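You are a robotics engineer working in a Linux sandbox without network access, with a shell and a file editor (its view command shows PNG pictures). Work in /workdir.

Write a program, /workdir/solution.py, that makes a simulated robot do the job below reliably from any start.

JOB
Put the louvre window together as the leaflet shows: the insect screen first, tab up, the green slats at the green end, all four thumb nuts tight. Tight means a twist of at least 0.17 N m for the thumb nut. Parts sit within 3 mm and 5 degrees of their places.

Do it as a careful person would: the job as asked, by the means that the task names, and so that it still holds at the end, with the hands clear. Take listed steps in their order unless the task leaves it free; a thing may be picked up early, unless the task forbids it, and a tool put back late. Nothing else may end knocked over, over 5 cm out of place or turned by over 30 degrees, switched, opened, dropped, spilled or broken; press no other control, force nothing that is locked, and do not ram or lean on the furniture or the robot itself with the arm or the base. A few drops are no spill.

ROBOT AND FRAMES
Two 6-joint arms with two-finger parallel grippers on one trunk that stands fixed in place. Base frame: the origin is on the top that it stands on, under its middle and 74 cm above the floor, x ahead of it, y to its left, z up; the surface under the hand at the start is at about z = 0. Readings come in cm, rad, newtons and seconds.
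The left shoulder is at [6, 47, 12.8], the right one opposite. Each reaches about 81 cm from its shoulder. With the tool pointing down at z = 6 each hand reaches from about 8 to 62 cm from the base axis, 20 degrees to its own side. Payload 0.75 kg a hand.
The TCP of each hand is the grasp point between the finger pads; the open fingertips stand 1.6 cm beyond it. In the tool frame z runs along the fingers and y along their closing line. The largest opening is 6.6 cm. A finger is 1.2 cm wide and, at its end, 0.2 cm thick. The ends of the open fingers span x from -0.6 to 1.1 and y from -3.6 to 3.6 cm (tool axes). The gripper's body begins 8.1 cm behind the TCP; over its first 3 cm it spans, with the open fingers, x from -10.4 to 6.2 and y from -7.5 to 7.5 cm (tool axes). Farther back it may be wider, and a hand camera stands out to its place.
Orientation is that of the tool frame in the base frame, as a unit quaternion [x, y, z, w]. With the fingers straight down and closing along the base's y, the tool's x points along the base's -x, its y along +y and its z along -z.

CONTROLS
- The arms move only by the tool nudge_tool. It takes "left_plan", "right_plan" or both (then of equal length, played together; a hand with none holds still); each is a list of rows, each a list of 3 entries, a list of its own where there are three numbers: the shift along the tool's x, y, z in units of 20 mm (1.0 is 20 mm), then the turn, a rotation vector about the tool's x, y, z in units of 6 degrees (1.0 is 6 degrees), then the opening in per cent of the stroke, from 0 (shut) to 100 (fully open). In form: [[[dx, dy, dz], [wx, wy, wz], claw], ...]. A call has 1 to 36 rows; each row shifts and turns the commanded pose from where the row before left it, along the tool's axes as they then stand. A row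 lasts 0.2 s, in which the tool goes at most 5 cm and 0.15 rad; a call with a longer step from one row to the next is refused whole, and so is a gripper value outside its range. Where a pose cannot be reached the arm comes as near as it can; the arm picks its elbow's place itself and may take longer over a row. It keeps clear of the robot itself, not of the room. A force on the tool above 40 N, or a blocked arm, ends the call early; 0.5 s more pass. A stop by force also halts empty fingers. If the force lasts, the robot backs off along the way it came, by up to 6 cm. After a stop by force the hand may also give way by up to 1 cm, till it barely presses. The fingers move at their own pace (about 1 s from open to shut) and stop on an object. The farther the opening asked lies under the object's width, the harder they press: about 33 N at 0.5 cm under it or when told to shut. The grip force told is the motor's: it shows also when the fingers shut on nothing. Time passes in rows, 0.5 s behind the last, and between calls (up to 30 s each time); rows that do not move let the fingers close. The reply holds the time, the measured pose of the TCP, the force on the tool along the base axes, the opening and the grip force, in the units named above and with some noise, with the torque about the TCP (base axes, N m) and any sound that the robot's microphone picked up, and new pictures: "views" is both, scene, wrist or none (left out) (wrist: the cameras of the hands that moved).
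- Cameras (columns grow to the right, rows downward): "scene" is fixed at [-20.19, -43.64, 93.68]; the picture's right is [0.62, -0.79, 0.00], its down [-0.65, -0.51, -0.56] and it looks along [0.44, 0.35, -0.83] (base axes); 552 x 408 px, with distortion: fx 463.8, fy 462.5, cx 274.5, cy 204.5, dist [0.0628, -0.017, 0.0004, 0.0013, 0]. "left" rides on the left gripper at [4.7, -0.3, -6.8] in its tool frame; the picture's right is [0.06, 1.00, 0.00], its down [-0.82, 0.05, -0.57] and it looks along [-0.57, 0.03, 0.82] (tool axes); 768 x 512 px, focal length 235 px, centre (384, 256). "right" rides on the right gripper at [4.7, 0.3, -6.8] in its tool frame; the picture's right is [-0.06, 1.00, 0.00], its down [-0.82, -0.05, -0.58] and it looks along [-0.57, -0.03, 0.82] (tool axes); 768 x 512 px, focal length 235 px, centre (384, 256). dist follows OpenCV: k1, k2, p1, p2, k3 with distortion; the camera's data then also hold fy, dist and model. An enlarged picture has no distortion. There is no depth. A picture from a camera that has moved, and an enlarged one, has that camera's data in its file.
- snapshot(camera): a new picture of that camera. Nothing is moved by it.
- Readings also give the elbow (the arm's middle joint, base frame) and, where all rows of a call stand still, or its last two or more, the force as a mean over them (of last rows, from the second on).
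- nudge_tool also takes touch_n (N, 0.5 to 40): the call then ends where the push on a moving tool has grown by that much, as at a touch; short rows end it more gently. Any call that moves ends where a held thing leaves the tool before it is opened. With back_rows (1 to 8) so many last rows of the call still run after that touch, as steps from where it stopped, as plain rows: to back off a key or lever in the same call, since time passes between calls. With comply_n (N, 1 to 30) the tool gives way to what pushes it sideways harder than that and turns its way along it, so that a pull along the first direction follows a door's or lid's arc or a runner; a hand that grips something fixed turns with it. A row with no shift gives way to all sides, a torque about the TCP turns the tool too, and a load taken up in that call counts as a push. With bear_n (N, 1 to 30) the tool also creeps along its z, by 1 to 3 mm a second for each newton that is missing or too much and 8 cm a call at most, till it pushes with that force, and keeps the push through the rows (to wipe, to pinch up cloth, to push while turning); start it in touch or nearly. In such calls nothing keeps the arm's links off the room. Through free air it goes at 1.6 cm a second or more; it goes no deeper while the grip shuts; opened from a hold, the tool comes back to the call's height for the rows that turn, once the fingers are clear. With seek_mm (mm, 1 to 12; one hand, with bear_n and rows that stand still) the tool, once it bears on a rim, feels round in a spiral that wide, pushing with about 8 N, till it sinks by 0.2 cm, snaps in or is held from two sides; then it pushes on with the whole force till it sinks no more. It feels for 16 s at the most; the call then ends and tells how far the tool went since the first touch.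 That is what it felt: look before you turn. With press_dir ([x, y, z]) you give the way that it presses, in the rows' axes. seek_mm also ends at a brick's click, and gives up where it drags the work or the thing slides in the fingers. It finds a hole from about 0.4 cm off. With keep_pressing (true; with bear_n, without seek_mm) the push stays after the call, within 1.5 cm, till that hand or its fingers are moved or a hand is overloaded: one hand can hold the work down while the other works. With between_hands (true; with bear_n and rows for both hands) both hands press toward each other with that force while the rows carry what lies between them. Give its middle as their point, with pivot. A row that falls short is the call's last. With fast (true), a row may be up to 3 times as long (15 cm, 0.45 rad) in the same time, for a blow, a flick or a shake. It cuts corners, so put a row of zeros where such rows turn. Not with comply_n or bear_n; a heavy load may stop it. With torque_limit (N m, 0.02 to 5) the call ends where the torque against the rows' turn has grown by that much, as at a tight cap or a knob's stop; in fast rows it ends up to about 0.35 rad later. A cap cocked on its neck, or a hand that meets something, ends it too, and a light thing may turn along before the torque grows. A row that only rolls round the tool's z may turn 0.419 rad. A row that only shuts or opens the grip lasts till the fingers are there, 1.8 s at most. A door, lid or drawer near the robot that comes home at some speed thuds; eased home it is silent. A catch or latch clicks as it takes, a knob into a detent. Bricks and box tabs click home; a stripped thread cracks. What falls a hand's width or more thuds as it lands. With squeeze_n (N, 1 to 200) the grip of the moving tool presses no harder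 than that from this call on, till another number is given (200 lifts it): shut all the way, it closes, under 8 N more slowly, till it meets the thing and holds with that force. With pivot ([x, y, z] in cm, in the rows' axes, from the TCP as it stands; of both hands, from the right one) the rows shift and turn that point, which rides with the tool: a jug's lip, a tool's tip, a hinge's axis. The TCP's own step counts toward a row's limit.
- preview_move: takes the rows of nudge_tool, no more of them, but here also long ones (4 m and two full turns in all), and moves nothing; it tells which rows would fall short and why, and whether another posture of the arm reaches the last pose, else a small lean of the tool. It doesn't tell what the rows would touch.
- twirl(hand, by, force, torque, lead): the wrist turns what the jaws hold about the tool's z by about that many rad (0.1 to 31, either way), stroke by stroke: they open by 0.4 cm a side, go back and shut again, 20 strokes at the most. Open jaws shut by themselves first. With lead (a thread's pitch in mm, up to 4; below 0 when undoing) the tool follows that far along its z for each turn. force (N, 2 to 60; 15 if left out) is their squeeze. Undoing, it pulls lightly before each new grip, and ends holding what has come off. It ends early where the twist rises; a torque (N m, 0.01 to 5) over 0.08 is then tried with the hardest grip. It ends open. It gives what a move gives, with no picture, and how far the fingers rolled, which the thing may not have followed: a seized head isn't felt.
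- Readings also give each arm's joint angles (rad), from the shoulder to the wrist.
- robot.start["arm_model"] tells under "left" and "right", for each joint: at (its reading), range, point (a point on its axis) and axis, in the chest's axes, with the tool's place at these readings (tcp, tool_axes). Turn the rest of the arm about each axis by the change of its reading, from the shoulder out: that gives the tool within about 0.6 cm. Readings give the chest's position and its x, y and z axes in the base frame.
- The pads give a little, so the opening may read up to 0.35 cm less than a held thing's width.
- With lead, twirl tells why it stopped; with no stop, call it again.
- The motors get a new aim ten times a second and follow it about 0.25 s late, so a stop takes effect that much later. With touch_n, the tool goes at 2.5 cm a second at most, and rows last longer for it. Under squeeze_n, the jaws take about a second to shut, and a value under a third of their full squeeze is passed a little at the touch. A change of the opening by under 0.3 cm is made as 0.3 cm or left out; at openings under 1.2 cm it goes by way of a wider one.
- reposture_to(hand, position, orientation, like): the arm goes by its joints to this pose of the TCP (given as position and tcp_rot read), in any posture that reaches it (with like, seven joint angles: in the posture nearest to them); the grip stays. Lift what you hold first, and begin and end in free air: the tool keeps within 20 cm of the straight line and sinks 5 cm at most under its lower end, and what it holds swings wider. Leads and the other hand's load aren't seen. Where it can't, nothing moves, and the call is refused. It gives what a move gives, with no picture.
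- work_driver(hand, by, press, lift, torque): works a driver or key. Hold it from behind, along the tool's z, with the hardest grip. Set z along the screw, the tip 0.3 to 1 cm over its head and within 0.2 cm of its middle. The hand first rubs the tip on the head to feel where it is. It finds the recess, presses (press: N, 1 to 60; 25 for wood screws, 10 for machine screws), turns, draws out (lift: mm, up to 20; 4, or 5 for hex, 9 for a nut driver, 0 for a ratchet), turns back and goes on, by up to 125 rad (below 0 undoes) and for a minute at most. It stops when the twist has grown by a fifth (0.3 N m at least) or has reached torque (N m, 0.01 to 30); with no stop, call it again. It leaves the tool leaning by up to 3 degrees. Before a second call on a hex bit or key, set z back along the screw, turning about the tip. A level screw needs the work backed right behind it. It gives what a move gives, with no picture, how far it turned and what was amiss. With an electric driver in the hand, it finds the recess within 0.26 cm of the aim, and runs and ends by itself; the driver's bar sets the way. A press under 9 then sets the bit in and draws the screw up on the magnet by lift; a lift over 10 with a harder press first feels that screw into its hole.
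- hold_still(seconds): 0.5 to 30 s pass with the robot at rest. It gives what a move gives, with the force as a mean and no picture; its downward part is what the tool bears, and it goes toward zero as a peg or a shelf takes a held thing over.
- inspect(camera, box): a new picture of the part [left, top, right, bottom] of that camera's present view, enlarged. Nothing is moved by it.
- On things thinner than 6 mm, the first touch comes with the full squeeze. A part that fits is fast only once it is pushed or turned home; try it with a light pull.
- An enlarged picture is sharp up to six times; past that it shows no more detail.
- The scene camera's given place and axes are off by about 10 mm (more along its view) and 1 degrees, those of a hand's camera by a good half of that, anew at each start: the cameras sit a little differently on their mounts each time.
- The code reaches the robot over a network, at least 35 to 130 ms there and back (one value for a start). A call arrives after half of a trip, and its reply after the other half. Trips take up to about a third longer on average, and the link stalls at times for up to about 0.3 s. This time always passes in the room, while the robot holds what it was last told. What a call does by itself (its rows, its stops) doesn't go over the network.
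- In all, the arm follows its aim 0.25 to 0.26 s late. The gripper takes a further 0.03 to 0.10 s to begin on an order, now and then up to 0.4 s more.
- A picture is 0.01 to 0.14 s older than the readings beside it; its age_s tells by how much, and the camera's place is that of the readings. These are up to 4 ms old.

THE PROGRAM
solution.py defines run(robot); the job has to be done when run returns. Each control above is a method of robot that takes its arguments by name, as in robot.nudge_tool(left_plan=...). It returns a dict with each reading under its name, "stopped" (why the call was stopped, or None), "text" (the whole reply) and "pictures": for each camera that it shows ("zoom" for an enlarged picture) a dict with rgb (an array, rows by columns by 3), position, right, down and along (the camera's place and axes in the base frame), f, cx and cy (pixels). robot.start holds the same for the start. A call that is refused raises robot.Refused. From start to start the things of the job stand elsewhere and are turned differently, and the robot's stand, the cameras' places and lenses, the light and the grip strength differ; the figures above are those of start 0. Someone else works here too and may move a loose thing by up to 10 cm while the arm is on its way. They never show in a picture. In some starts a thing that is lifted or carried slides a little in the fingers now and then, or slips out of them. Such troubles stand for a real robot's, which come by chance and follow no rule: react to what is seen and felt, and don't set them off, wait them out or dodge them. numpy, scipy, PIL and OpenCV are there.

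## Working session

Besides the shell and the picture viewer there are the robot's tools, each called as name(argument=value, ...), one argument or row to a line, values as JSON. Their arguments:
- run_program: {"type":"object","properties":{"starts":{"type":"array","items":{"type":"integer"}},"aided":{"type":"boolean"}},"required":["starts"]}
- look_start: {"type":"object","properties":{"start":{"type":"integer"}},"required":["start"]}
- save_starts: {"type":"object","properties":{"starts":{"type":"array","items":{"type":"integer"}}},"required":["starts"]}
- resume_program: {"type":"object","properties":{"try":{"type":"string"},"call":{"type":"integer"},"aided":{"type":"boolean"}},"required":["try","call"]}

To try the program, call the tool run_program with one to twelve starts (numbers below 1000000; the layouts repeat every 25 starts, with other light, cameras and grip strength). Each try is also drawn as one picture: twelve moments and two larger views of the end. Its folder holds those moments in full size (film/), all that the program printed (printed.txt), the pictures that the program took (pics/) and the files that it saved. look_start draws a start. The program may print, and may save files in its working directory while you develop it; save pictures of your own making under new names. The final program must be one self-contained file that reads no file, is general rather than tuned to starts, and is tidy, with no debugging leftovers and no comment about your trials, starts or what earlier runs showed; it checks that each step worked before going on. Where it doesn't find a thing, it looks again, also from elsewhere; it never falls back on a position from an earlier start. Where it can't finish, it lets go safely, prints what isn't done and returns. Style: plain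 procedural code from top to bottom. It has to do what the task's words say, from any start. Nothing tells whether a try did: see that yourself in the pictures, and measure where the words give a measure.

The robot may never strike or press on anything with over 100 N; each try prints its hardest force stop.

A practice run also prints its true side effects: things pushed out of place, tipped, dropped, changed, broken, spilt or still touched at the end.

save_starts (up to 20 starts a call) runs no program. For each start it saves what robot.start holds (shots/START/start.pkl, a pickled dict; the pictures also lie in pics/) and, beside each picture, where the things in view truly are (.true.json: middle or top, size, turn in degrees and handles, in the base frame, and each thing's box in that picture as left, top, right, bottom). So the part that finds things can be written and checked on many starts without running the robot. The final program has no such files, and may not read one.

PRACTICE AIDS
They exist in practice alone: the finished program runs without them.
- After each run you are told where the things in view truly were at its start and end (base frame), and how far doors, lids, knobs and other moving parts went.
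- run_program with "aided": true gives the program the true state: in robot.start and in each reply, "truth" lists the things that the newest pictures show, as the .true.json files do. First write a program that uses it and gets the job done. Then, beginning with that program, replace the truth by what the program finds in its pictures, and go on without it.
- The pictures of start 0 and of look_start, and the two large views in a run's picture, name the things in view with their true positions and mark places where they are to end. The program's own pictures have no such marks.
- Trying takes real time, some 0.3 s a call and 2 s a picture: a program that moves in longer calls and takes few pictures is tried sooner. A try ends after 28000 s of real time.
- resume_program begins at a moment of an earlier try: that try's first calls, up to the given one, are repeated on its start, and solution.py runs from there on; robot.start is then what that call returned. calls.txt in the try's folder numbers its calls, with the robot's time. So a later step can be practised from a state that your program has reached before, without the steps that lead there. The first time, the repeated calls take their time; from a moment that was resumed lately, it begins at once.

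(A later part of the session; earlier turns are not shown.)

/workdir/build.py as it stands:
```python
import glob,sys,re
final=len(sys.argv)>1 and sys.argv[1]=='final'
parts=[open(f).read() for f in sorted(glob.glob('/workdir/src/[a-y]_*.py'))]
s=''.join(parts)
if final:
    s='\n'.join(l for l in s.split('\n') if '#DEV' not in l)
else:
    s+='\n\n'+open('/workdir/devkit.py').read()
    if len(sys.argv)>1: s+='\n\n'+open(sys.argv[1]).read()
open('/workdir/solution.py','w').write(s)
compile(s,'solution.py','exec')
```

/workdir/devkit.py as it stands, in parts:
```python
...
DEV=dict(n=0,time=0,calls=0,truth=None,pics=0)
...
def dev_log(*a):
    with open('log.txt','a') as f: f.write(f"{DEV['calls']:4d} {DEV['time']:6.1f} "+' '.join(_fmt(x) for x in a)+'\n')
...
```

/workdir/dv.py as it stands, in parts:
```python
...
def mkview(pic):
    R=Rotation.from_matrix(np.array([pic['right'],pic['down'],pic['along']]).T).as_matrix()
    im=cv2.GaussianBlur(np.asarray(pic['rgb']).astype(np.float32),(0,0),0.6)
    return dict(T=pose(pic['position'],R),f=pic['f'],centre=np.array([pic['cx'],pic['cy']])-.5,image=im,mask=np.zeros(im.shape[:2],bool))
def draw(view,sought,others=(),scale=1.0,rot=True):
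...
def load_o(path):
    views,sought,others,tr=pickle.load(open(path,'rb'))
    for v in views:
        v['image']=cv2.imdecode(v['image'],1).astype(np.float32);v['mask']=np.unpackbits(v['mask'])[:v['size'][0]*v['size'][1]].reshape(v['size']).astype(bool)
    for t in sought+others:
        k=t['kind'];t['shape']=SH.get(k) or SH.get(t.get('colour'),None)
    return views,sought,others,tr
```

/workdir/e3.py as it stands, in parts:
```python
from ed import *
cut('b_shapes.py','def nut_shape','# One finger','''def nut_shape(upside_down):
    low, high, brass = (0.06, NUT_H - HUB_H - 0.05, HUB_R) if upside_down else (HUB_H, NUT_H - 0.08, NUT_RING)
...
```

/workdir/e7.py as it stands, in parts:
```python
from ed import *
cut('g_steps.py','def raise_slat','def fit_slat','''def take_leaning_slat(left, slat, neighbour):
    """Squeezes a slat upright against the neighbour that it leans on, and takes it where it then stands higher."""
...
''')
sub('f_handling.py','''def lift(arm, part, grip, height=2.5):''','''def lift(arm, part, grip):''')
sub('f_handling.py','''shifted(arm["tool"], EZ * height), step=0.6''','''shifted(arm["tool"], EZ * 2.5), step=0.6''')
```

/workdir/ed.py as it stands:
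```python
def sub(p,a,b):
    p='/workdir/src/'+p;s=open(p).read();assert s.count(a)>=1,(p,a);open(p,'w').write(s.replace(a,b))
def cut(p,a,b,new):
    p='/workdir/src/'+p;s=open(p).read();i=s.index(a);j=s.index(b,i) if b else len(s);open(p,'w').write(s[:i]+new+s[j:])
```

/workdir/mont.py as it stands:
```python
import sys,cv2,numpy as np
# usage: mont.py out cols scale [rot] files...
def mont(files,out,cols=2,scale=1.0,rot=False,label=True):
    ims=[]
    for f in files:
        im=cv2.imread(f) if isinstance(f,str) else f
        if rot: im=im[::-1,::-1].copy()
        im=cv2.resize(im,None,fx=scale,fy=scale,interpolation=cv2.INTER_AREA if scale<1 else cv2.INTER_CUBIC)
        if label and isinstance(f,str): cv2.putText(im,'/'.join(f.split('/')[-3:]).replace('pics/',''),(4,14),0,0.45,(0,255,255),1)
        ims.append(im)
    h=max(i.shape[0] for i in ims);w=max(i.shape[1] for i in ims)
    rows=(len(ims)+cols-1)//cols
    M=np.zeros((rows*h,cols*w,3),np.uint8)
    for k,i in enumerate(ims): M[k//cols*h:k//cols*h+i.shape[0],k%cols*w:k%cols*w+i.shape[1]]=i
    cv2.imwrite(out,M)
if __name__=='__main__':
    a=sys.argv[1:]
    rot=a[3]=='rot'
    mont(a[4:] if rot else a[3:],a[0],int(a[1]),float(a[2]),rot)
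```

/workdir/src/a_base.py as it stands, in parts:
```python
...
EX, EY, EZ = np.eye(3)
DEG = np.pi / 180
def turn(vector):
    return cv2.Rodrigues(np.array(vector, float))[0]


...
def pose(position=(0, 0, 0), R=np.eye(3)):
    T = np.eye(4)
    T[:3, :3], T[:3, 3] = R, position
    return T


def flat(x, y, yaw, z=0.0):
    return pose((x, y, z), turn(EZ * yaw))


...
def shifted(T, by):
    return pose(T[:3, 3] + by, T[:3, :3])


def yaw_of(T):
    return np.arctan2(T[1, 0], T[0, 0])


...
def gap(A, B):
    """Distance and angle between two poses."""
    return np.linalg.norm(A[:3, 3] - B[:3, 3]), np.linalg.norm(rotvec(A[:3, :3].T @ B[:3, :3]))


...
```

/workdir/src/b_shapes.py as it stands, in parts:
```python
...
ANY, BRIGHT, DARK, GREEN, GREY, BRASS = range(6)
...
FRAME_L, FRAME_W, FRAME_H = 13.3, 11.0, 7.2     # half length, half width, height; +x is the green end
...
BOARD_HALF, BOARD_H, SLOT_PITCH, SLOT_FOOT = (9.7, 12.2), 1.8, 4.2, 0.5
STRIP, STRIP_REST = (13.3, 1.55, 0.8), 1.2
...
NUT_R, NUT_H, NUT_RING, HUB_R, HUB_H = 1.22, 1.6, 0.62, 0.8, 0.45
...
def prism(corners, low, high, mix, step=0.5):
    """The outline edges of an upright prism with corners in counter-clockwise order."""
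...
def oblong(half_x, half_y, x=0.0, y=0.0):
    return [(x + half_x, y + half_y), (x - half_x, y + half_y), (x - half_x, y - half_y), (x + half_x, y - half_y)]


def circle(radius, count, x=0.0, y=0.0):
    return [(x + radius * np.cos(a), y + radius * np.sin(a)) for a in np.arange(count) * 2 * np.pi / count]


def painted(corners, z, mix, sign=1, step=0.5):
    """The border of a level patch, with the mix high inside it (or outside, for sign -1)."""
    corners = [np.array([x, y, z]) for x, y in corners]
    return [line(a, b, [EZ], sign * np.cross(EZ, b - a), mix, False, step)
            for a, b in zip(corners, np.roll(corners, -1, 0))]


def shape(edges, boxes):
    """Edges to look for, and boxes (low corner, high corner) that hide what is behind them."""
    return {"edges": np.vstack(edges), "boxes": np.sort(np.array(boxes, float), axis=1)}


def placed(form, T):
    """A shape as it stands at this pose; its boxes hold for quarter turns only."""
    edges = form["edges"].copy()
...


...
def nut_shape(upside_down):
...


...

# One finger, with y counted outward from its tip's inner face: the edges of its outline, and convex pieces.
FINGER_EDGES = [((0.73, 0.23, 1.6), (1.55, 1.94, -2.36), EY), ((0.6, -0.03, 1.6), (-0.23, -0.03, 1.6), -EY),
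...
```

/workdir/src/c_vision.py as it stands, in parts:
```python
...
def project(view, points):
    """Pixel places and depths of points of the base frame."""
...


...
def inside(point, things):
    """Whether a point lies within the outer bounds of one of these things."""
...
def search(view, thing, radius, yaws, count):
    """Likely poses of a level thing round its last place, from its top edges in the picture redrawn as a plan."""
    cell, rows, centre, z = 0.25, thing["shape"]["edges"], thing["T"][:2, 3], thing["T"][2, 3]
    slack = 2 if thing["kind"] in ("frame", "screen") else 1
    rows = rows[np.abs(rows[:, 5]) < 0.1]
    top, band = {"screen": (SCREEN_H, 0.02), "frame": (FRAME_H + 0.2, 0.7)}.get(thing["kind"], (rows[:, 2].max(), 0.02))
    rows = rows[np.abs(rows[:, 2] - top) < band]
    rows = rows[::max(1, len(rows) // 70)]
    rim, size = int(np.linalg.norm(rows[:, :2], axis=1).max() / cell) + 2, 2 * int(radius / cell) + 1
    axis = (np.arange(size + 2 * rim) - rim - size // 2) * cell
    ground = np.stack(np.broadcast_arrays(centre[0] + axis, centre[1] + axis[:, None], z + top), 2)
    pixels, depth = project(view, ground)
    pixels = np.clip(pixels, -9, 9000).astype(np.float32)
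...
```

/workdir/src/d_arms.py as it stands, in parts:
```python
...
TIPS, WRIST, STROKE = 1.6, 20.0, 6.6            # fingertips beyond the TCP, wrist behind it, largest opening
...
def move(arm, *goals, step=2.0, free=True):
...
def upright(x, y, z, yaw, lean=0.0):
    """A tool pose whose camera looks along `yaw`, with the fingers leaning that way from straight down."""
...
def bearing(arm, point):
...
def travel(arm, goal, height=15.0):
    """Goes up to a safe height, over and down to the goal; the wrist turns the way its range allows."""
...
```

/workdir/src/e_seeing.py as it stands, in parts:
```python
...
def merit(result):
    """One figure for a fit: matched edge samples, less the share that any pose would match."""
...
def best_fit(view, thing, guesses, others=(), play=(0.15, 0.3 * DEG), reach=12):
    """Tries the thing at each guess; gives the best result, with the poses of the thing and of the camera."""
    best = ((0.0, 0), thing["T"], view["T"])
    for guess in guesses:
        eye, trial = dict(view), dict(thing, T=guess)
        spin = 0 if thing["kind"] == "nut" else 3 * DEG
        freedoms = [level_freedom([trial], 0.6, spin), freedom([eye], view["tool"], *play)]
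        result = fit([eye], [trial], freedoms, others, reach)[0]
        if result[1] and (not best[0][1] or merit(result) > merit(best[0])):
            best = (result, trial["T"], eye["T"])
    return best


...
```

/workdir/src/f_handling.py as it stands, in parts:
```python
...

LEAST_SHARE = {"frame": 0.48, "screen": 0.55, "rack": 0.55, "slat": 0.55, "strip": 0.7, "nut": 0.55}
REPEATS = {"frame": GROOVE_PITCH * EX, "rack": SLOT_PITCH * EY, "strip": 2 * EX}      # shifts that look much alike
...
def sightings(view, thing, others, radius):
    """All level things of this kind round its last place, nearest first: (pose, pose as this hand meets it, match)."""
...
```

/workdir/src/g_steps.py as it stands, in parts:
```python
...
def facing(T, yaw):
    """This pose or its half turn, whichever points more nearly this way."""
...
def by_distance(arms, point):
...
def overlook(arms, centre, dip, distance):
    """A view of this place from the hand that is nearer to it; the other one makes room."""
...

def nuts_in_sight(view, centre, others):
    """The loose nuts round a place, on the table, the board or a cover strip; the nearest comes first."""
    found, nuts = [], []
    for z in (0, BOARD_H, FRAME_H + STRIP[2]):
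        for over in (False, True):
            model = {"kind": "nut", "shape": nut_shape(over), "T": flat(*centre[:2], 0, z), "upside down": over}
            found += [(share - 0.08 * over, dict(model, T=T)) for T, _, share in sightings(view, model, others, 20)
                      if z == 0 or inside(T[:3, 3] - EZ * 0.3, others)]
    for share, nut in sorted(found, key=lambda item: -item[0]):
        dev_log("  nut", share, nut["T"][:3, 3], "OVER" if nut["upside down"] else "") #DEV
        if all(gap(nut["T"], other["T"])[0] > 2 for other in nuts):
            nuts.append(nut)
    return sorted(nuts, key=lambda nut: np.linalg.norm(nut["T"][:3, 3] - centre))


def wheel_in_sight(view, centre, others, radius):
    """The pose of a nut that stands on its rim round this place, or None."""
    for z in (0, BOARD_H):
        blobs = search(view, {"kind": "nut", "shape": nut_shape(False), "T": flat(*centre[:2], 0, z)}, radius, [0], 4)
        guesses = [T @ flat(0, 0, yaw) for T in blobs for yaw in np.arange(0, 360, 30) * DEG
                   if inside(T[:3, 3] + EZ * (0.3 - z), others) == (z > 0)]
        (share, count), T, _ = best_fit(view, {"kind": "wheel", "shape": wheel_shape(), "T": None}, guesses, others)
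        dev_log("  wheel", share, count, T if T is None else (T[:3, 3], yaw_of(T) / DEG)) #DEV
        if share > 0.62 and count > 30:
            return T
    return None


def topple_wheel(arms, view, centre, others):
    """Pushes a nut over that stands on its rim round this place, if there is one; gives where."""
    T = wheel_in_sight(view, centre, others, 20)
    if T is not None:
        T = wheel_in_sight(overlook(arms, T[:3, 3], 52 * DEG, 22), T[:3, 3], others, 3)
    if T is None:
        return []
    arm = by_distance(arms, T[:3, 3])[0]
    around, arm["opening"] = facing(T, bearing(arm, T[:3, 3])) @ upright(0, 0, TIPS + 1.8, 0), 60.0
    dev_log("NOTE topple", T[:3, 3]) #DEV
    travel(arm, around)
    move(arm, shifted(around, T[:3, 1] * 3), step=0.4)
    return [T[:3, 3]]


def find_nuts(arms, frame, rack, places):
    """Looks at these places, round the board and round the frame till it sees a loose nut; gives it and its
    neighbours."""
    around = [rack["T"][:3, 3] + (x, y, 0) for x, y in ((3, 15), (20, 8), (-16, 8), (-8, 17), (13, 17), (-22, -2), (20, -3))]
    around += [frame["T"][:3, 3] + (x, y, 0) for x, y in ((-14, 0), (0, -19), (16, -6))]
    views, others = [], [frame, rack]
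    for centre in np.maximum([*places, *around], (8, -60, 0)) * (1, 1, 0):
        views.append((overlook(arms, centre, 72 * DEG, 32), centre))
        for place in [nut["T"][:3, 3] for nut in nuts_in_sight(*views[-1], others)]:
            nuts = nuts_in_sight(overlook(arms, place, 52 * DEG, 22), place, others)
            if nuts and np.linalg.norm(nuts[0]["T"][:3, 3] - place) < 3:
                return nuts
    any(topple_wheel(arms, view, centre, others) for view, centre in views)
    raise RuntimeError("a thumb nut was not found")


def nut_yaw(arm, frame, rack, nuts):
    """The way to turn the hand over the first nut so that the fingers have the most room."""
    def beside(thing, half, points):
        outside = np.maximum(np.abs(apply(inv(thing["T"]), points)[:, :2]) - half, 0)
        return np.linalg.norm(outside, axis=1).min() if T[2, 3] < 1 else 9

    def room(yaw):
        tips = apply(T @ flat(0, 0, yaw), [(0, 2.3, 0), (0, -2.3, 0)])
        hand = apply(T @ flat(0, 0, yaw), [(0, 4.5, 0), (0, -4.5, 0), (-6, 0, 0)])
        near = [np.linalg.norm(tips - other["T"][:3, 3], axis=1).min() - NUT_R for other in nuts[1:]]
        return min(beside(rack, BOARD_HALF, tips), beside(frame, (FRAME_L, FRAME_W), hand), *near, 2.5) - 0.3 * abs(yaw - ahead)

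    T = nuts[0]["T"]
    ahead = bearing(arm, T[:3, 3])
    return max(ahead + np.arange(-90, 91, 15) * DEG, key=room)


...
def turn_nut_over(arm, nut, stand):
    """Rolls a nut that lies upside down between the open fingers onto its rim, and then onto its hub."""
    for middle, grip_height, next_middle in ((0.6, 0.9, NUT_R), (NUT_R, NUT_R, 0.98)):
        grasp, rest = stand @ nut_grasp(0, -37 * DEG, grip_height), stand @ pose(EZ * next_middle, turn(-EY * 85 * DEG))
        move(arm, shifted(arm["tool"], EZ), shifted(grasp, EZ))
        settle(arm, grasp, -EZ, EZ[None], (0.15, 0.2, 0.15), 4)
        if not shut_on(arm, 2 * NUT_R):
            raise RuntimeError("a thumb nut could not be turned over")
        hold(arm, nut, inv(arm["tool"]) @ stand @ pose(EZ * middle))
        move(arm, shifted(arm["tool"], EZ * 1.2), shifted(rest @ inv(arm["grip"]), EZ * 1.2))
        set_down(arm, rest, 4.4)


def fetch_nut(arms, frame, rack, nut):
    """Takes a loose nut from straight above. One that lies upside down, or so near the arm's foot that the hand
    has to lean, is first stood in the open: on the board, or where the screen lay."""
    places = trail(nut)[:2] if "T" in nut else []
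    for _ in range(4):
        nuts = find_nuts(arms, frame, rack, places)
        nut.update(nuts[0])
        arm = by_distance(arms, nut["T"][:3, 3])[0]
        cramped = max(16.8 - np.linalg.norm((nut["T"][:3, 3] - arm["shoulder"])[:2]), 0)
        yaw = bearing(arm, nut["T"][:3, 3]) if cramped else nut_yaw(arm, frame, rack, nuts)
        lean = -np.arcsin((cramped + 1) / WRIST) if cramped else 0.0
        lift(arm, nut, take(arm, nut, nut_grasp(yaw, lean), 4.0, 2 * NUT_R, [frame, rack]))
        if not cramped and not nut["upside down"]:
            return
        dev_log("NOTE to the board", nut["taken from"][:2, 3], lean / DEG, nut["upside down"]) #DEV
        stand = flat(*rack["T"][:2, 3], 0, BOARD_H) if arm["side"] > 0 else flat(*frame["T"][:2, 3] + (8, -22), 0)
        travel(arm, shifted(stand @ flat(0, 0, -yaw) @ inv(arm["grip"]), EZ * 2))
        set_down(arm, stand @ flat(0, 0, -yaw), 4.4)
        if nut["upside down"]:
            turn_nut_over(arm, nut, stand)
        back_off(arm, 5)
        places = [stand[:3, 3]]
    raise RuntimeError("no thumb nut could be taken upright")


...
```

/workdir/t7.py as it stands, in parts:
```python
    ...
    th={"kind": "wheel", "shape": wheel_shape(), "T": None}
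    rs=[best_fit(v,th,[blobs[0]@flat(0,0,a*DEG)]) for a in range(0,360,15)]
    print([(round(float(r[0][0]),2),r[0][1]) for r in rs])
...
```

View /workdir/v/a.png

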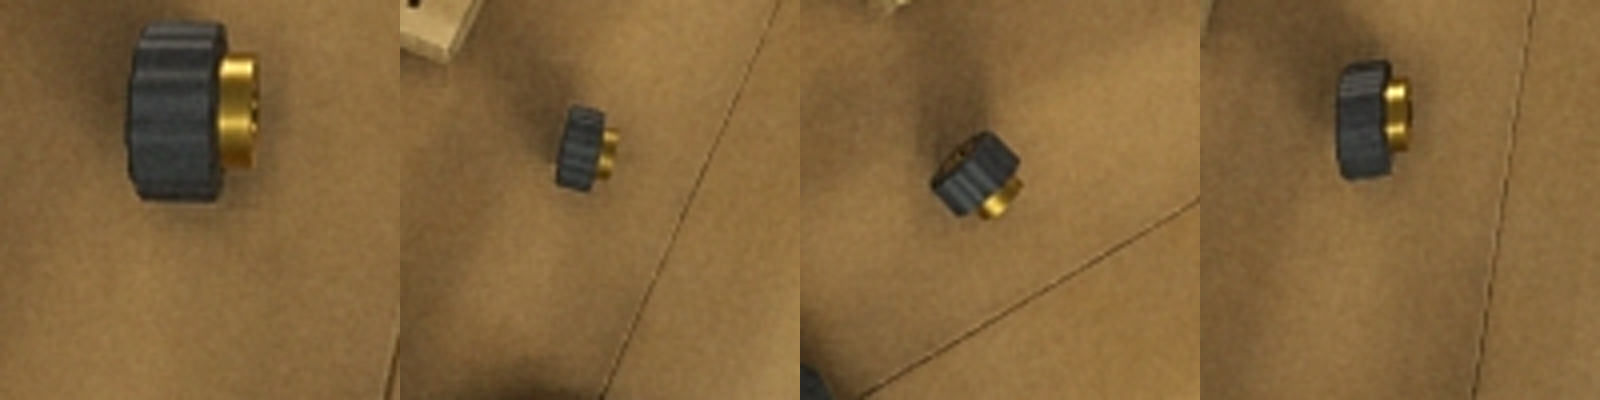

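```bash
cd /workdir; sed -i 's/blobs\[0\]@flat/flat(12.4,30,0)@flat/; s/\],0,0,a\*DEG)\])/&/' t7.py; sed -i 's/a\*DEG)\]) for a/a*DEG)],reach=24) for a/' t7.py; python3 t7.py
```

```text
[array([12.  , 28.75]), array([20., 23.])]
[(0.18, 44), (0.21, 44), (0.2, 44), (0.11, 44), (0.09, 44), (0.1, 44), (0.24, 44), (0.2, 42), (0.18, 39), (0.14, 20), (0.11, 29), (0.15, 34), (0.15, 39), (0.17, 40), (0.12, 42), (0.12, 42), (0.11, 42), (0.15, 40), (0.23, 39), (0.46, 34), (0.24, 30), (0.17, 20), (0.11, 39), (0.13, 42)]
(np.float64(0.460394950725395), 34) [12.89 28.96  0.  ] -76.03681480062951
[]
[(0.24, 44), (0.31, 44), (0.23, 44), (0.27, 44), (0.26, 41), (0.3, 40), (0.31, 38), (0.65, 20), (0.19, 31), (0.15, 32), (0.17, 35), (0.21, 40), (0.18, 40), (0.19, 40), (0.22, 40), (0.15, 40), (0.19, 35), (0.28, 32), (0.4, 29), (0.65, 20), (0.32, 38), (0.24, 40), (0.2, 40), (0.14, 43)]
(np.float64(0.6477027345309117), 20) [13.24 29.06  0.  ] 104.0758343450089
[array([12.25, 30.25]), array([19.25, 28.25])]
[(0.27, 44), (0.3, 44), (0.24, 44), (0.31, 44), (0.32, 40), (0.41, 21), (0.46, 31), (0.58, 32), (0.33, 40), (0.25, 42), (0.23, 42), (0.25, 42), (0.29, 42), (0.32, 42), (0.28, 42), (0.25, 40), (0.32, 32), (0.26, 30), (0.39, 40), (0.44, 40), (0.32, 44), (0.3, 44), (0.23, 44), (0.18, 44)]
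(np.float64(0.5781653869991159), 32) [13.1  30.03  0.  ] 103.60358999395363
[array([12.75, 28.25])]
[(0.32, 31), (0.26, 22), (0.19, 40), (0.19, 40), (0.13, 40), (0.14, 42), (0.16, 43), (0.14, 44), (0.14, 42), (0.22, 40), (0.19, 40), (0.14, 40), (0.22, 22), (0.24, 31), (0.24, 31), (0.23, 33), (0.13, 33), (0.15, 37), (0.16, 39), (0.16, 40), (0.12, 39), (0.17, 34), (0.18, 33), (0.24, 31)]
(np.float64(0.315810016304714), 31) [12.8  29.25  0.  ] 1.125215064848845
```

View /workdir/v/a.png

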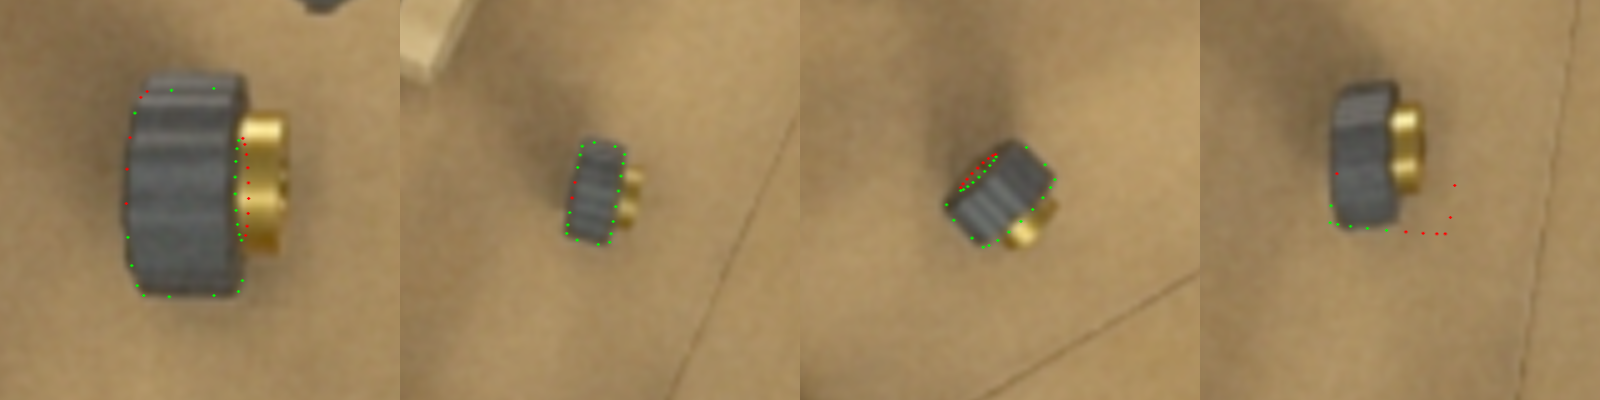

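```bash
cd /workdir; cat > t7.py <<'E'
from dv import *
exec(open('src/e_seeing.py').read())
def wheel_shape():
    edges = prism(circle(NUT_R+.03, 24), -0.55, 0.55, ANY, 0.3) + prism(circle(HUB_R, 16), 0.55, 1.0, BRASS, 0.25)[2::3]+ prism(circle(HUB_R, 16), 0.55, 1.0, BRASS, 0.25)[0::3]
    return placed(shape(edges, [[(-x, -y, -0.55), (x, y, 0.55)] for x, y in ((0.85, 0.85), (1.15, 0.45), (0.45, 1.15))]), pose(EZ*NUT_R,turn(EX*90*DEG)))
ims=[]
for n in (862,868,871,874,877,880,883,886):
    f=f'runs/050_start4/pics/{n}_left.png'
    j=json.load(open(f[:-3]+'json'))
    im=cv2.imread(f)
    j['rgb']=im[:,:,::-1]
    v=mkview(j);v['tool']=v['T']
    patch={"kind": "nut", "shape": shape(painted(oblong(NUT_R, 0.6), 1.6, ANY, step=0.25),[[(0,0,0),(0,0,0)]]), "T": flat(15,30, 0, 0)}
    blobs = search(v, patch, 20, np.arange(0,180,10)*DEG, 4)
    print(n,[(b[:2,3],round(yaw_of(b)/DEG)) for b in blobs])
    if not blobs: continue
    th={"kind": "wheel", "shape": wheel_shape(), "T": None}
    rs=[best_fit(v,th,[b@flat(0,0,a*DEG)],reach=12) for b in blobs for a in (-10,0,10,170,180,190)]
    print([(round(float(r[0][0]),2),r[0][1]) for r in rs])
    r=max(rs,key=lambda r:merit(r[0]))
    print(r[0],r[1][:3,3],yaw_of(r[1])/DEG)
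    px,d=project(dict(v,T=r[2]),r[1][:3,3]+EZ);x,y=px.astype(int)
    o=draw(dict(v,T=r[2]),[dict(th,T=r[1])],scale=5,rot=False)
    if n in (862,874,877,883): ims.append(o[5*y-200:5*y+200,5*x-200:5*x+200][::-1,::-1])
cv2.imwrite('v/a.png',np.hstack(ims))
E
python3 t7.py
```

```text
862 [(array([13., 29.]), 110), (array([20.75, 23.5 ]), 90), (array([13. , 20.5]), 90), (array([13.5, 18.5]), 90)]
[(0.48, 40), (0.44, 40), (0.22, 42), (0.56, 42), (0.51, 42), (0.24, 40), (0.19, 38), (0.22, 39), (0.22, 40), (0.22, 44), (0.2, 45), (0.21, 44), (0.29, 42), (0.29, 42), (0.33, 39), (0.27, 44), (0.28, 44), (0.39, 41), (0.29, 42), (0.33, 42), (0.4, 40), (0.31, 44), (0.31, 44), (0.33, 40)]
(np.float64(0.5607688582699433), 42) [12.98 28.84  0.  ] -78.7002012788666
868 [(array([27.75, 49.25]), 90), (array([19.75, 12.25]), 100), (array([20., 28.]), 90), (array([24.25, 28.  ]), 90)]
[(0.28, 40), (0.26, 41), (0.33, 42), (0.25, 40), (0.28, 41), (0.33, 41), (0.36, 42), (0.35, 44), (0.33, 44), (0.37, 42), (0.37, 42), (0.36, 42), (0.19, 42), (0.34, 42), (0.24, 42), (0.23, 42), (0.3, 41), (0.29, 43), (0.23, 41), (0.33, 40), (0.25, 42), (0.22, 42), (0.33, 40), (0.26, 41)]
(np.float64(0.36875560883811354), 42) [19.83 12.01  0.  ] -82.00498422348475
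871 [(array([29.5, 14. ]), 90), (array([33.75, 14.  ]), 90), (array([33.5 , 16.25]), 90), (array([33.5 , 18.75]), 90)]
[(0.1, 45), (0.1, 44), (0.18, 44), (0.11, 41), (0.14, 42), (0.2, 41), (0.13, 41), (0.17, 44), (0.18, 44), (0.14, 41), (0.18, 42), (0.18, 42), (0.13, 41), (0.18, 44), (0.17, 44), (0.13, 41), (0.19, 42), (0.18, 42), (0.14, 42), (0.17, 44), (0.14, 44), (0.14, 41), (0.19, 42), (0.16, 42)]
(np.float64(0.20063892247876014), 41) [30.16 13.23  0.  ] -80.40148902866221
874 [(array([13.25, 29.  ]), 110), (array([25.  , 25.75]), 90), (array([20.5 , 25.75]), 90), (array([28.5, 47.5]), 110)]
[(0.64, 39), (0.54, 39), (0.37, 39), (0.7, 39), (0.6, 39), (0.39, 39), (0.23, 41), (0.23, 41), (0.22, 42), (0.2, 44), (0.19, 44), (0.21, 44), (0.34, 42), (0.35, 42), (0.34, 42), (0.34, 44), (0.43, 44), (0.31, 44), (0.3, 41), (0.32, 41), (0.42, 38), (0.31, 44), (0.34, 44), (0.39, 44)]
(np.float64(0.7026757720406489), 39) [13.35 28.89  0.  ] -79.53234996776403
877 [(array([13.25, 30.25]), 90), (array([19.25, 27.5 ]), 0), (array([29., 27.]), 90), (array([24.75, 27.  ]), 90)]
[(0.35, 40), (0.4, 42), (0.59, 42), (0.4, 40), (0.45, 41), (0.61, 42), (0.34, 42), (0.3, 41), (0.33, 41), (0.29, 45), (0.35, 44), (0.32, 44), (0.26, 40), (0.34, 41), (0.32, 42), (0.22, 44), (0.32, 44), (0.3, 44), (0.27, 42), (0.27, 42), (0.26, 42), (0.26, 44), (0.26, 44), (0.24, 44)]
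(np.float64(0.6108415134888514), 42) [13.22 30.1   0.  ] -78.58229487515848
880 [(array([25. , 13.5]), 90), (array([28.25, 29.  ]), 90), (array([29.  , 13.75]), 90), (array([32.5, 29. ]), 90)]
[(0.16, 41), (0.2, 44), (0.19, 44), (0.16, 41), (0.21, 42), (0.21, 42), (0.15, 42), (0.22, 43), (0.21, 44), (0.15, 42), (0.23, 41), (0.21, 43), (0.18, 39), (0.27, 42), (0.28, 44), (0.18, 39), (0.26, 42), (0.29, 42), (0.21, 38), (0.29, 41), (0.27, 41), (0.2, 39), (0.28, 41), (0.26, 41)]
(np.float64(0.2877787137248695), 41) [32.17 28.93  0.  ] 92.21313014358557
883 [(array([13.5, 28.5]), 110), (array([22.5, 12.5]), 80), (array([24.25, 13.5 ]), 0), (array([20.75, 25.5 ]), 90)]
[(0.52, 42), (0.44, 43), (0.34, 41), (0.53, 44), (0.46, 44), (0.37, 41), (0.27, 41), (0.23, 40), (0.25, 41), (0.31, 44), (0.28, 44), (0.29, 44), (0.32, 41), (0.43, 41), (0.46, 40), (0.35, 45), (0.41, 44), (0.35, 44), (0.32, 40), (0.31, 42), (0.31, 41), (0.3, 44), (0.29, 44), (0.31, 45)]
(np.float64(0.5277995120219698), 44) [13.53 28.52  0.  ] -79.39461716821869
886 [(array([34. , 13.5]), 90), (array([29.75, 13.25]), 90), (array([34., 16.]), 90), (array([33.75, 18.5 ]), 90)]
[(0.22, 44), (0.22, 44), (0.19, 44), (0.23, 42), (0.23, 43), (0.2, 42), (0.13, 35), (0.15, 44), (0.09, 35), (0.21, 24), (0.17, 38), (0.15, 27), (0.13, 44), (0.17, 45), (0.17, 45), (0.15, 43), (0.18, 43), (0.18, 42), (0.13, 44), (0.16, 44), (0.14, 44), (0.14, 43), (0.16, 43), (0.16, 43)]
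(np.float64(0.21085962466612793), 24) [29.59 13.46  0.  ] -99.88104312962619
```

View /workdir/v/a.png

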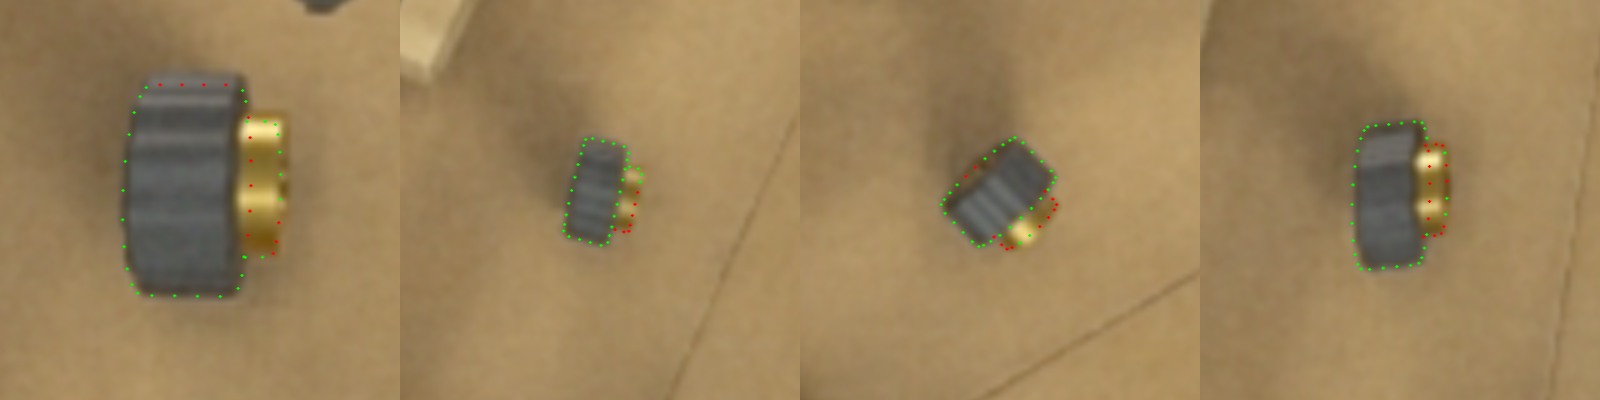

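```bash
cd /workdir; python3 - <<'E'
from ed import *
cut('b_shapes.py','def wheel_shape():','# One finger','''def wheel_shape():
    """A nut that stands on its rim, with its hub toward -y."""
    radius, hub = NUT_R + 0.08, prism(circle(HUB_R, 16), 0, HUB_H, ANY, 0.25)
    edges = prism(circle(radius, 24), HUB_H, NUT_H, ANY, 0.3) + hub[1::3] + hub[2::3]
    return placed(shape(edges, nut_shape(False)["boxes"]), pose((0, -1, radius), turn(-EX * 90 * DEG)))


''')
sub('e_seeing.py','''spin = 0 if thing["kind"] == "nut" else 3 * DEG''','''spin = {"nut": 0, "wheel": 8}.get(thing["kind"], 3) * DEG''')
cut('g_steps.py','def wheel_in_sight(','def topple_wheel','''def wheel_in_sight(view, centre, others, radius):
    """The pose of a nut that stands on its rim round this place, on the table or the board; or None."""
    patch, guesses = {"edges": np.vstack(painted(oblong(NUT_R, 0.6), NUT_H, ANY, step=0.25))}, []
    for z in (0, BOARD_H):
        blobs = search(view, {"kind": "nut", "shape": patch, "T": flat(*centre[:2], 0, z)}, radius, np.arange(18) * 10 * DEG, 6)
        guesses += [T @ flat(0, 0, end) for T in blobs for end in (0, np.pi)
                    if inside(T[:3, 3] + EZ * (0.3 - z), others) == (z > 0)]
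    (share, count), T, _ = best_fit(view, {"kind": "wheel", "shape": wheel_shape(), "T": None}, guesses, others)
    dev_log("  wheel", share, count, T if T is None else (T[:3, 3], yaw_of(T) / DEG)) #DEV
    return T if share > 0.58 and count > 30 else None


''')
cut('g_steps.py','def topple_wheel','def find_nuts','''def topple_wheel(arms, view, centre, others):
    """Pushes a nut over onto its flat side if one stands on its rim round this place; tells whether it did."""
    T = wheel_in_sight(view, centre, others, 20)
    if T is not None:
        T = wheel_in_sight(overlook(arms, T[:3, 3], 60 * DEG, 22), T[:3, 3], others, 3)
    if T is not None:
        arm = by_distance(arms, T[:3, 3])[0]
        around = facing(T, bearing(arm, T[:3, 3])) @ upright(0, 0, TIPS + 1.8, 0)
        dev_log("NOTE topple", T[:3, 3]) #DEV
        travel(arm, around)
        move(arm, shifted(around, T[:3, 1] * 4.5), step=0.4)
    return T is not None


''')
E
python3 build.py x15.py; cat x15.py
```

```text
def run(robot):
    cell=dev_load('/workdir/runs/049_start4/state_nut3.pkl',robot)
    (left,right),frame,rack=cell['arms'],cell['frame'],cell['rack']
    DEV['calls']=800
    for a in (left,right): take_reading(a,robot.start);resync(a)
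    try: persist(fit_nut, left, right, frame, rack, {}, (-STUD_X,-STUD_Y))
    except RuntimeError as e: dev_log('FAILED',e); give_up(cell['arms'])
    dev_summary()
```

resume_program(
  try="049_start4",
  call=800,
  aided=true,
)

```text
start 4: the program ran to its end; ended at 2134 s after 317 calls; force stops 0; side effects: none; picture: runs/051_start4/film.png
truly, at the start (base frame, cm): louvre frame middle [31.8, -4.4, 4.4], turned -90.0 degrees; insect screen middle [35.0, -25.2, 1.0], turned -90.0 degrees; white slat middle [20.4, 20.0, 3.3], turned -85.0 degrees; white slat middle [28.7, 20.7, 3.3], turned -85.0 degrees; white slat middle [32.9, 21.1, 3.3], turned -85.0 degrees; white slat middle [41.3, 21.9, 3.3], turned -85.0 degrees; green slat middle [24.6, 20.3, 3.3], turned -85.0 degrees; green slat middle [37.1, 21.5, 3.3], turned -85.0 degrees; cover strip middle [35.5, -41.0, 1.6], turned -106.0 degrees; cover strip middle [33.8, -47.0, 1.6], turned -106.0 degrees; thumb nut middle [11.2, 29.4, 0.8], turned -10.0 degrees; thumb nut middle [18.6, 38.1, 0.8], turned 109.0 degrees; thumb nut middle [34.0, 37.1, 0.8], turned -100.0 degrees; thumb nut middle [42.9, 41.0, 0.8], turned 62.0 degrees; slat board middle [30.8, 20.9, 0.9], turned -85.0 degrees; leaflet middle [61.6, -11.3, 13.3], turned -98.0 degrees
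truly, at the end (base frame, cm): louvre frame middle [24.9, -6.5, 4.4], turned 180.0 degrees; insect screen middle [25.0, -6.6, 1.5], turned -180.0 degrees; white slat middle [24.8, -8.4, 4.8], turned 0.0 degrees; white slat middle [24.9, -4.5, 4.8], turned 0.0 degrees; white slat middle [24.8, -0.6, 4.8], turned 0.0 degrees; white slat middle [24.8, 3.3, 4.8], turned 0.0 degrees; green slat middle [24.8, -16.2, 4.8], turned 0.0 degrees; green slat middle [24.9, -12.3, 4.8], turned 0.0 degrees; cover strip middle [34.4, -6.4, 7.6], turned 0.0 degrees; cover strip middle [15.4, -6.4, 7.6], turned 0.0 degrees; thumb nut middle [16.7, 31.1, 1.2], turned -71.0 degrees; thumb nut middle [34.4, -16.5, 8.8], turned 76.0 degrees; thumb nut middle [34.4, 3.5, 8.8], turned 169.0 degrees; thumb nut middle [15.4, -16.5, 8.8], turned -42.0 degrees; corroded impeller middle [26.0, 48.0, 1.2], turned -70.0 degrees; strip rest middle [34.7, -44.0, 0.6], turned -106.0 degrees
twists [] entered 0 gripped 0 started 0 |  839 1606.4 NOTE topple [12.23 29.95 0.00] ;  842 1613.5 NOTE retry a thumb nut was not found ;  889 1700.4 NOTE topple [14.44 30.45 0.00] ;  892 1707.9 NOTE retry a thumb nut was not found ;  947 1813.6 NOTE retry a thumb nut was not found ; 1002 1917.3 NOTE retry a thumb nut was not found ; 1057 2020.1 NOTE retry a thumb nut was not found ; 1112 2125.4 NOTE retry a thumb nut was not found ; 1112 2125.4 FAILED a thumb nut was not found
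```

```bash
cd /workdir; python3 - <<'E'
from ed import *
cut('b_shapes.py','def wheel_shape():','# One finger','''def wheel_shape():
    """A nut that stands on its rim, with its axis along x."""
    radius, boxes = NUT_R + 0.08, nut_shape(False)["boxes"]
    knob = shape(prism(circle(radius, 24), HUB_H, NUT_H, ANY, 0.25), boxes)
    plan = np.vstack(painted(oblong(0.6, NUT_R), NUT_H, ANY, step=0.25))
    return dict(placed(knob, pose((-1, 0, radius), turn(EY * 90 * DEG))), plan=plan)


''')
sub('c_vision.py','''    cell, rows, centre, z = 0.25, thing["shape"]["edges"], thing["T"][:2, 3], thing["T"][2, 3]
    slack = 2 if thing["kind"] in ("frame", "screen") else 1
''','''    cell, centre, z = 0.25, thing["T"][:2, 3], thing["T"][2, 3]
    rows, slack = thing["shape"].get("plan", thing["shape"]["edges"]), 2 if thing["kind"] in ("frame", "screen") else 1
''')
sub('f_handling.py','''"nut": 0.55}''','''"nut": 0.55, "wheel": 0.62}''')
cut('g_steps.py','def nuts_in_sight(','def nut_yaw','''def nuts_in_sight(view, centre, others, ways):
    """The loose nuts round a place, on the table, the board or a cover strip; the nearest comes first. The ways
    in which they may lie are given as quarter turns from upright."""
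    found, nuts = [], []
    for z in (0, BOARD_H, FRAME_H + STRIP[2]):
        for turns in ways:
            kind, form = ("wheel", wheel_shape()) if turns == 1 else ("nut", nut_shape(turns == 2))
            model = {"kind": kind, "shape": form, "T": flat(*centre[:2], 0, z), "turns": turns}
            found += [(share - 0.04 * turns, dict(model, T=T)) for T, _, share in sightings(view, model, others, 20)
                      if z == 0 or inside(T[:3, 3] - EZ * 0.3, others)]
    for share, nut in sorted(found, key=lambda item: -item[0]):
        dev_log("  nut", share, nut["T"][:3, 3], "OVER" if nut["turns"] else "") #DEV
        if all(gap(nut["T"], other["T"])[0] > 2 for other in nuts):
            nuts.append(nut)
    return sorted(nuts, key=lambda nut: np.linalg.norm(nut["T"][:3, 3] - centre))


def find_nuts(arms, frame, rack, places):
    """Looks at these places, round the board and round the frame till it sees a loose nut, last for one on its rim;
    gives it and its neighbours."""
    around = [rack["T"][:3, 3] + (x, y, 0) for x, y in ((3, 15), (20, 8), (-16, 8), (-8, 17), (13, 17), (-22, -2), (20, -3))]
    around += [frame["T"][:3, 3] + (x, y, 0) for x, y in ((-14, 0), (0, -19), (16, -6))]
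    for ways in ((0, 2), (1,)):
        for centre in np.maximum([*places, *around], (8, -60, 0)) * (1, 1, 0):
            for nut in nuts_in_sight(overlook(arms, centre, 72 * DEG, 32), centre, [frame, rack], ways):
                place = nut["T"][:3, 3]
                nuts = nuts_in_sight(overlook(arms, place, 52 * DEG, 22), place, [frame, rack], ways)
                if nuts and np.linalg.norm(nuts[0]["T"][:3, 3] - place) < 3:
                    return nuts
    raise RuntimeError("a thumb nut was not found")


''')
sub('g_steps.py','''((0.6, 0.9, NUT_R), (NUT_R, NUT_R, 0.98)):''','''((0.6, 0.9, NUT_R), (NUT_R, NUT_R, 0.98))[-nut["turns"]:]:''')
sub('g_steps.py','''"""Rolls a nut that lies upside down between the open fingers onto its rim, and then onto its hub."""''','''"""Rolls a nut that stands between the open fingers from its top onto its rim, and from there onto its hub."""''')
sub('g_steps.py','''        lean = -np.arcsin(''','''        if nut["turns"] == 1:
            nut["T"], yaw = facing(nut["T"], bearing(arm, nut["T"][:3, 3])), 0.0
        lean = -np.arcsin(''')
sub('g_steps.py','''nut["upside down"]''','''nut["turns"]''')
sub('g_steps.py','''One that lies upside down, or so near the arm's foot that the hand
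    has to lean, is first stood in the open: on the board, or where the screen lay."""''','''One that has fallen over, or lies so near the arm's foot that the
    hand has to lean, is first stood in the open: on the board, or where the screen lay."""''')
E
python3 build.py x15.py; grep -n "upside down\|topple" src/*.py
```

```text
(no output)
```

resume_program(
  try="049_start4",
  call=800,
  aided=true,
)

```text
start 4: the program ran to its end; ended at 2165 s after 351 calls; force stops 0; side effects: none; picture: runs/052_start4/film.png
truly, at the start (base frame, cm): louvre frame middle [31.8, -4.4, 4.4], turned -90.0 degrees; insect screen middle [35.0, -25.2, 1.0], turned -90.0 degrees; white slat middle [20.4, 20.0, 3.3], turned -85.0 degrees; white slat middle [28.7, 20.7, 3.3], turned -85.0 degrees; white slat middle [32.9, 21.1, 3.3], turned -85.0 degrees; white slat middle [41.3, 21.9, 3.3], turned -85.0 degrees; green slat middle [24.6, 20.3, 3.3], turned -85.0 degrees; green slat middle [37.1, 21.5, 3.3], turned -85.0 degrees; cover strip middle [35.5, -41.0, 1.6], turned -106.0 degrees; cover strip middle [33.8, -47.0, 1.6], turned -106.0 degrees; thumb nut middle [11.2, 29.4, 0.8], turned -10.0 degrees; thumb nut middle [18.6, 38.1, 0.8], turned 109.0 degrees; thumb nut middle [34.0, 37.1, 0.8], turned -100.0 degrees; thumb nut middle [42.9, 41.0, 0.8], turned 62.0 degrees; slat board middle [30.8, 20.9, 0.9], turned -85.0 degrees; leaflet middle [61.6, -11.3, 13.3], turned -98.0 degrees
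truly, at the end (base frame, cm): louvre frame middle [24.9, -6.5, 4.4], turned 180.0 degrees; white slat middle [24.8, -8.4, 4.8], turned 0.0 degrees; white slat middle [24.9, -4.5, 4.8], turned 0.0 degrees; white slat middle [24.8, -0.6, 4.8], turned 0.0 degrees; white slat middle [24.8, 3.3, 4.8], turned 0.0 degrees; green slat middle [24.8, -16.2, 4.8], turned 0.0 degrees; green slat middle [24.9, -12.3, 4.8], turned 0.0 degrees; cover strip middle [34.4, -6.4, 7.6], turned 0.0 degrees; cover strip middle [15.4, -6.4, 7.6], turned 0.0 degrees; thumb nut middle [12.4, 30.0, 1.3], turned -75.0 degrees; thumb nut middle [34.4, -16.5, 8.8], turned 76.0 degrees; thumb nut middle [34.4, 3.5, 8.8], turned 169.0 degrees; thumb nut middle [15.4, -16.5, 8.8], turned -42.0 degrees; corroded impeller middle [26.0, 48.0, 1.2], turned -70.0 degrees; strip rest middle [34.7, -44.0, 0.6], turned -106.0 degrees; slat board middle [30.7, 20.9, 0.9], turned -85.0 degrees
twists [] entered 0 gripped 0 started 0 |  851 1626.7 NOTE retry the wheel is no longer where it was ;  910 1733.1 NOTE retry the wheel is no longer where it was ;  969 1838.8 NOTE retry the wheel is no longer where it was ; 1028 1944.1 NOTE retry the wheel is no longer where it was ; 1087 2050.3 NOTE retry the wheel is no longer where it was ; 1146 2156.2 NOTE retry the wheel is no longer where it was ; 1146 2156.2 FAILED the wheel is no longer where it was
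```

```bash
cd /workdir; grep -v "spot wheel .*(0.[0-4][0-9] [0-9]* .*(0.[0-4][0-9] [0-9]* .*(0.[0-4]" runs/052_start4/log.txt | head -30 | cut -c1-220; grep "^ 85[01]" runs/052_start4/log.txt | cut -c1-220; ls runs/052_start4/o | grep "08[45].*jpg"
```

```text
 839 1603.2 spot wheel 20 ((0.50 34 [26.48 47.90] -67.15) (0.42 31 [25.84 48.06] -6.18) (0.39 32 [18.78 28.63] 0.02))
 842 1608.1 spot wheel 20 ((0.98 10 [41.17 28.17] 5.85) (0.98 9 [41.61 23.95] 6.28) (0.98 9 [41.42 25.71] 6.36))
 842 1608.1 spot wheel 20 ((0.63 30 [42.30 19.51] 4.04) (0.51 30 [41.16 30.69] 7.09) (0.43 22 [32.25 9.35] -90.28))
 845 1614.4 spot wheel 20 ((0.80 30 [12.24 29.92] 15.81) (0.46 34 [25.55 48.02] -85.56) (0.45 34 [25.82 48.57] 14.14))
 845 1614.4 spot wheel 20 ((0.61 30 [12.15 30.28] 16.54) (0.54 34 [17.64 28.36] 1.42) (0.36 34 [24.88 47.95] 39.94))
 845 1614.4 spot wheel 20 ((0.52 34 [28.81 8.12] -91.27) (0.43 34 [17.18 10.84] 90.57) (0.43 34 [17.20 10.87] -86.22))
 845 1614.4   nut 0.76 [12.24 29.92 0.00] OVER
 848 1618.7 spot wheel 20 ((0.69 31 [12.25 29.89] 16.54) (0.68 31 [12.26 29.87] 15.07) (0.39 34 [24.64 45.84] 68.09))
 848 1618.7   nut 0.65 [12.25 29.89 0.00] OVER
 851 1626.7 NOTE retry the wheel is no longer where it was
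 859 1641.0 spot frame 151.25 ((0.79 274 [24.92 -6.33] -89.50) (0.79 274 [24.93 -6.30] -89.56) (0.79 274 [24.92 -6.33] -89.48))
 904 1720.5 spot wheel 20 ((0.80 31 [12.18 29.98] 16.47) (0.78 31 [12.18 29.95] 14.03) (0.51 30 [-7.20 40.54] -88.39))
 904 1720.5 spot wheel 20 ((0.62 30 [11.91 30.63] 17.81) (0.59 31 [12.01 30.27] 14.65) (0.50 30 [-6.12 40.30] 91.07))
 904 1720.5   nut 0.76 [12.18 29.98 0.00] OVER
 907 1724.9 spot wheel 20 ((0.71 31 [12.24 29.90] 16.55) (0.69 31 [12.24 29.90] 15.13) (0.38 34 [25.64 48.09] -88.81))
 907 1724.9   nut 0.67 [12.24 29.90 0.00] OVER
 910 1733.1 NOTE retry the wheel is no longer where it was
 918 1747.0 spot frame 149.05 ((0.79 272 [24.93 -6.29] -89.48) (0.79 272 [24.93 -6.30] -89.42) (0.79 272 [24.93 -6.32] -89.40))
 963 1826.1 spot wheel 20 ((0.80 31 [12.19 29.97] 16.84) (0.78 31 [12.19 29.93] 14.47) (0.46 30 [-7.19 40.52] -89.34))
 963 1826.1 spot wheel 20 ((0.63 30 [11.94 30.62] 16.92) (0.58 31 [12.03 30.26] 15.15) (0.45 30 [-6.10 40.32] -89.50))
 963 1826.1   nut 0.76 [12.19 29.97 0.00] OVER
 966 1830.4 spot wheel 20 ((0.68 31 [12.26 29.89] 17.05) (0.66 31 [12.26 29.88] 15.30) (0.46 34 [25.38 46.67] 74.08))
 966 1830.4   nut 0.64 [12.26 29.89 0.00] OVER
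 969 1838.8 NOTE retry the wheel is no longer where it was
 977 1852.7 spot frame 149.05 ((0.79 272 [24.93 -6.31] -89.45) (0.79 272 [24.94 -6.29] -89.51) (0.78 272 [24.94 -6.32] -89.43))
1022 1931.7 spot wheel 20 ((0.83 31 [12.18 29.95] 16.59) (0.80 31 [12.18 29.92] 14.17) (0.50 30 [-7.68 41.79] 91.04))
1022 1931.7 spot wheel 20 ((0.63 30 [11.91 30.59] 17.69) (0.50 31 [-6.14 40.29] -87.97) (0.42 31 [12.18 29.66] 13.03))
1022 1931.7   nut 0.79 [12.18 29.95 0.00] OVER
1025 1936.0 spot wheel 20 ((0.71 31 [12.23 29.92] 16.63) (0.70 31 [12.24 29.89] 15.26) (0.32 31 [25.27 48.38] -51.58))
1025 1936.0   nut 0.67 [12.23 29.92 0.00] OVER
 851 1626.7 spot wheel 20 ((0.40 34 [12.29 30.04] 17.43) (0.39 34 [12.25 30.00] 15.49) (0.34 31 [11.91 30.22] -52.51))
 851 1626.7 NOTE retry the wheel is no longer where it was
0842_4.jpg
0842_5.jpg
0842_6.jpg
0845_7.jpg
0845_8.jpg
0845_9.jpg
0848_0.jpg
0848_1.jpg
0848_2.jpg
0851_3.jpg
0859_4.jpg
1084_2.jpg
1084_3.jpg
1084_4.jpg
```

```bash
cd /workdir; cat > t7.py <<'E'
from dv import *
exec(open('src/e_seeing.py').read())
ims=[]
def wheel2(r,lo,hi,hub=False):
    boxes=nut_shape(False)["boxes"]
    knob = shape(prism(circle(r, 24), lo, hi, ANY, 0.25), boxes)
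    return placed(knob, pose((-1, 0, 1.28), turn(EY * 90 * DEG)))
vs=[load_o(f'runs/052_start4/o/{n}.pkl')[0][0] for n in ('0845_7','0848_0','0851_3')]
for r,lo,hi in ((1.3,.45,1.6),(1.25,.45,1.6),(1.25,.5,1.55),(1.22,.45,1.6),(1.22,.5,1.55),(1.28,.52,1.52),(1.18,.45,1.6)):
  th={"kind": "wheel", "shape": wheel2(r,lo,hi), "T": None}
  rs=[best_fit(v,th,[flat(12.25,29.95,16*DEG)],reach=12) for v in vs]
  print(r,lo,hi,[(round(float(r[0][0]),2),r[0][1]) for r in rs])
th={"kind": "wheel", "shape": wheel2(1.25,.5,1.55), "T": None}
for v in vs:
    r=best_fit(v,th,[flat(12.25,29.95,16*DEG)],reach=12)
    px,d=project(dict(v,T=r[2]),r[1][:3,3]+EZ);x,y=px.astype(int)
    o=draw(dict(v,T=r[2]),[dict(th,T=r[1])],scale=5,rot=False)
    ims.append(o[5*y-250:5*y+250,5*x-250:5*x+250][::-1,::-1])
cv2.imwrite('v/a.png',np.hstack(ims))
E
python3 t7.py
```

```text
1.3 0.45 1.6 [(0.8, 30), (0.7, 31), (0.41, 34)]
1.25 0.45 1.6 [(0.9, 30), (0.84, 31), (0.6, 34)]
1.25 0.5 1.55 [(0.82, 28), (0.83, 20), (0.76, 32)]
1.22 0.45 1.6 [(0.91, 30), (0.87, 31), (0.58, 34)]
1.22 0.5 1.55 [(0.83, 28), (0.88, 18), (0.76, 32)]
1.28 0.52 1.52 [(0.7, 28), (0.7, 20), (0.7, 32)]
1.18 0.45 1.6 [(0.92, 25), (0.81, 31), (0.58, 34)]
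```

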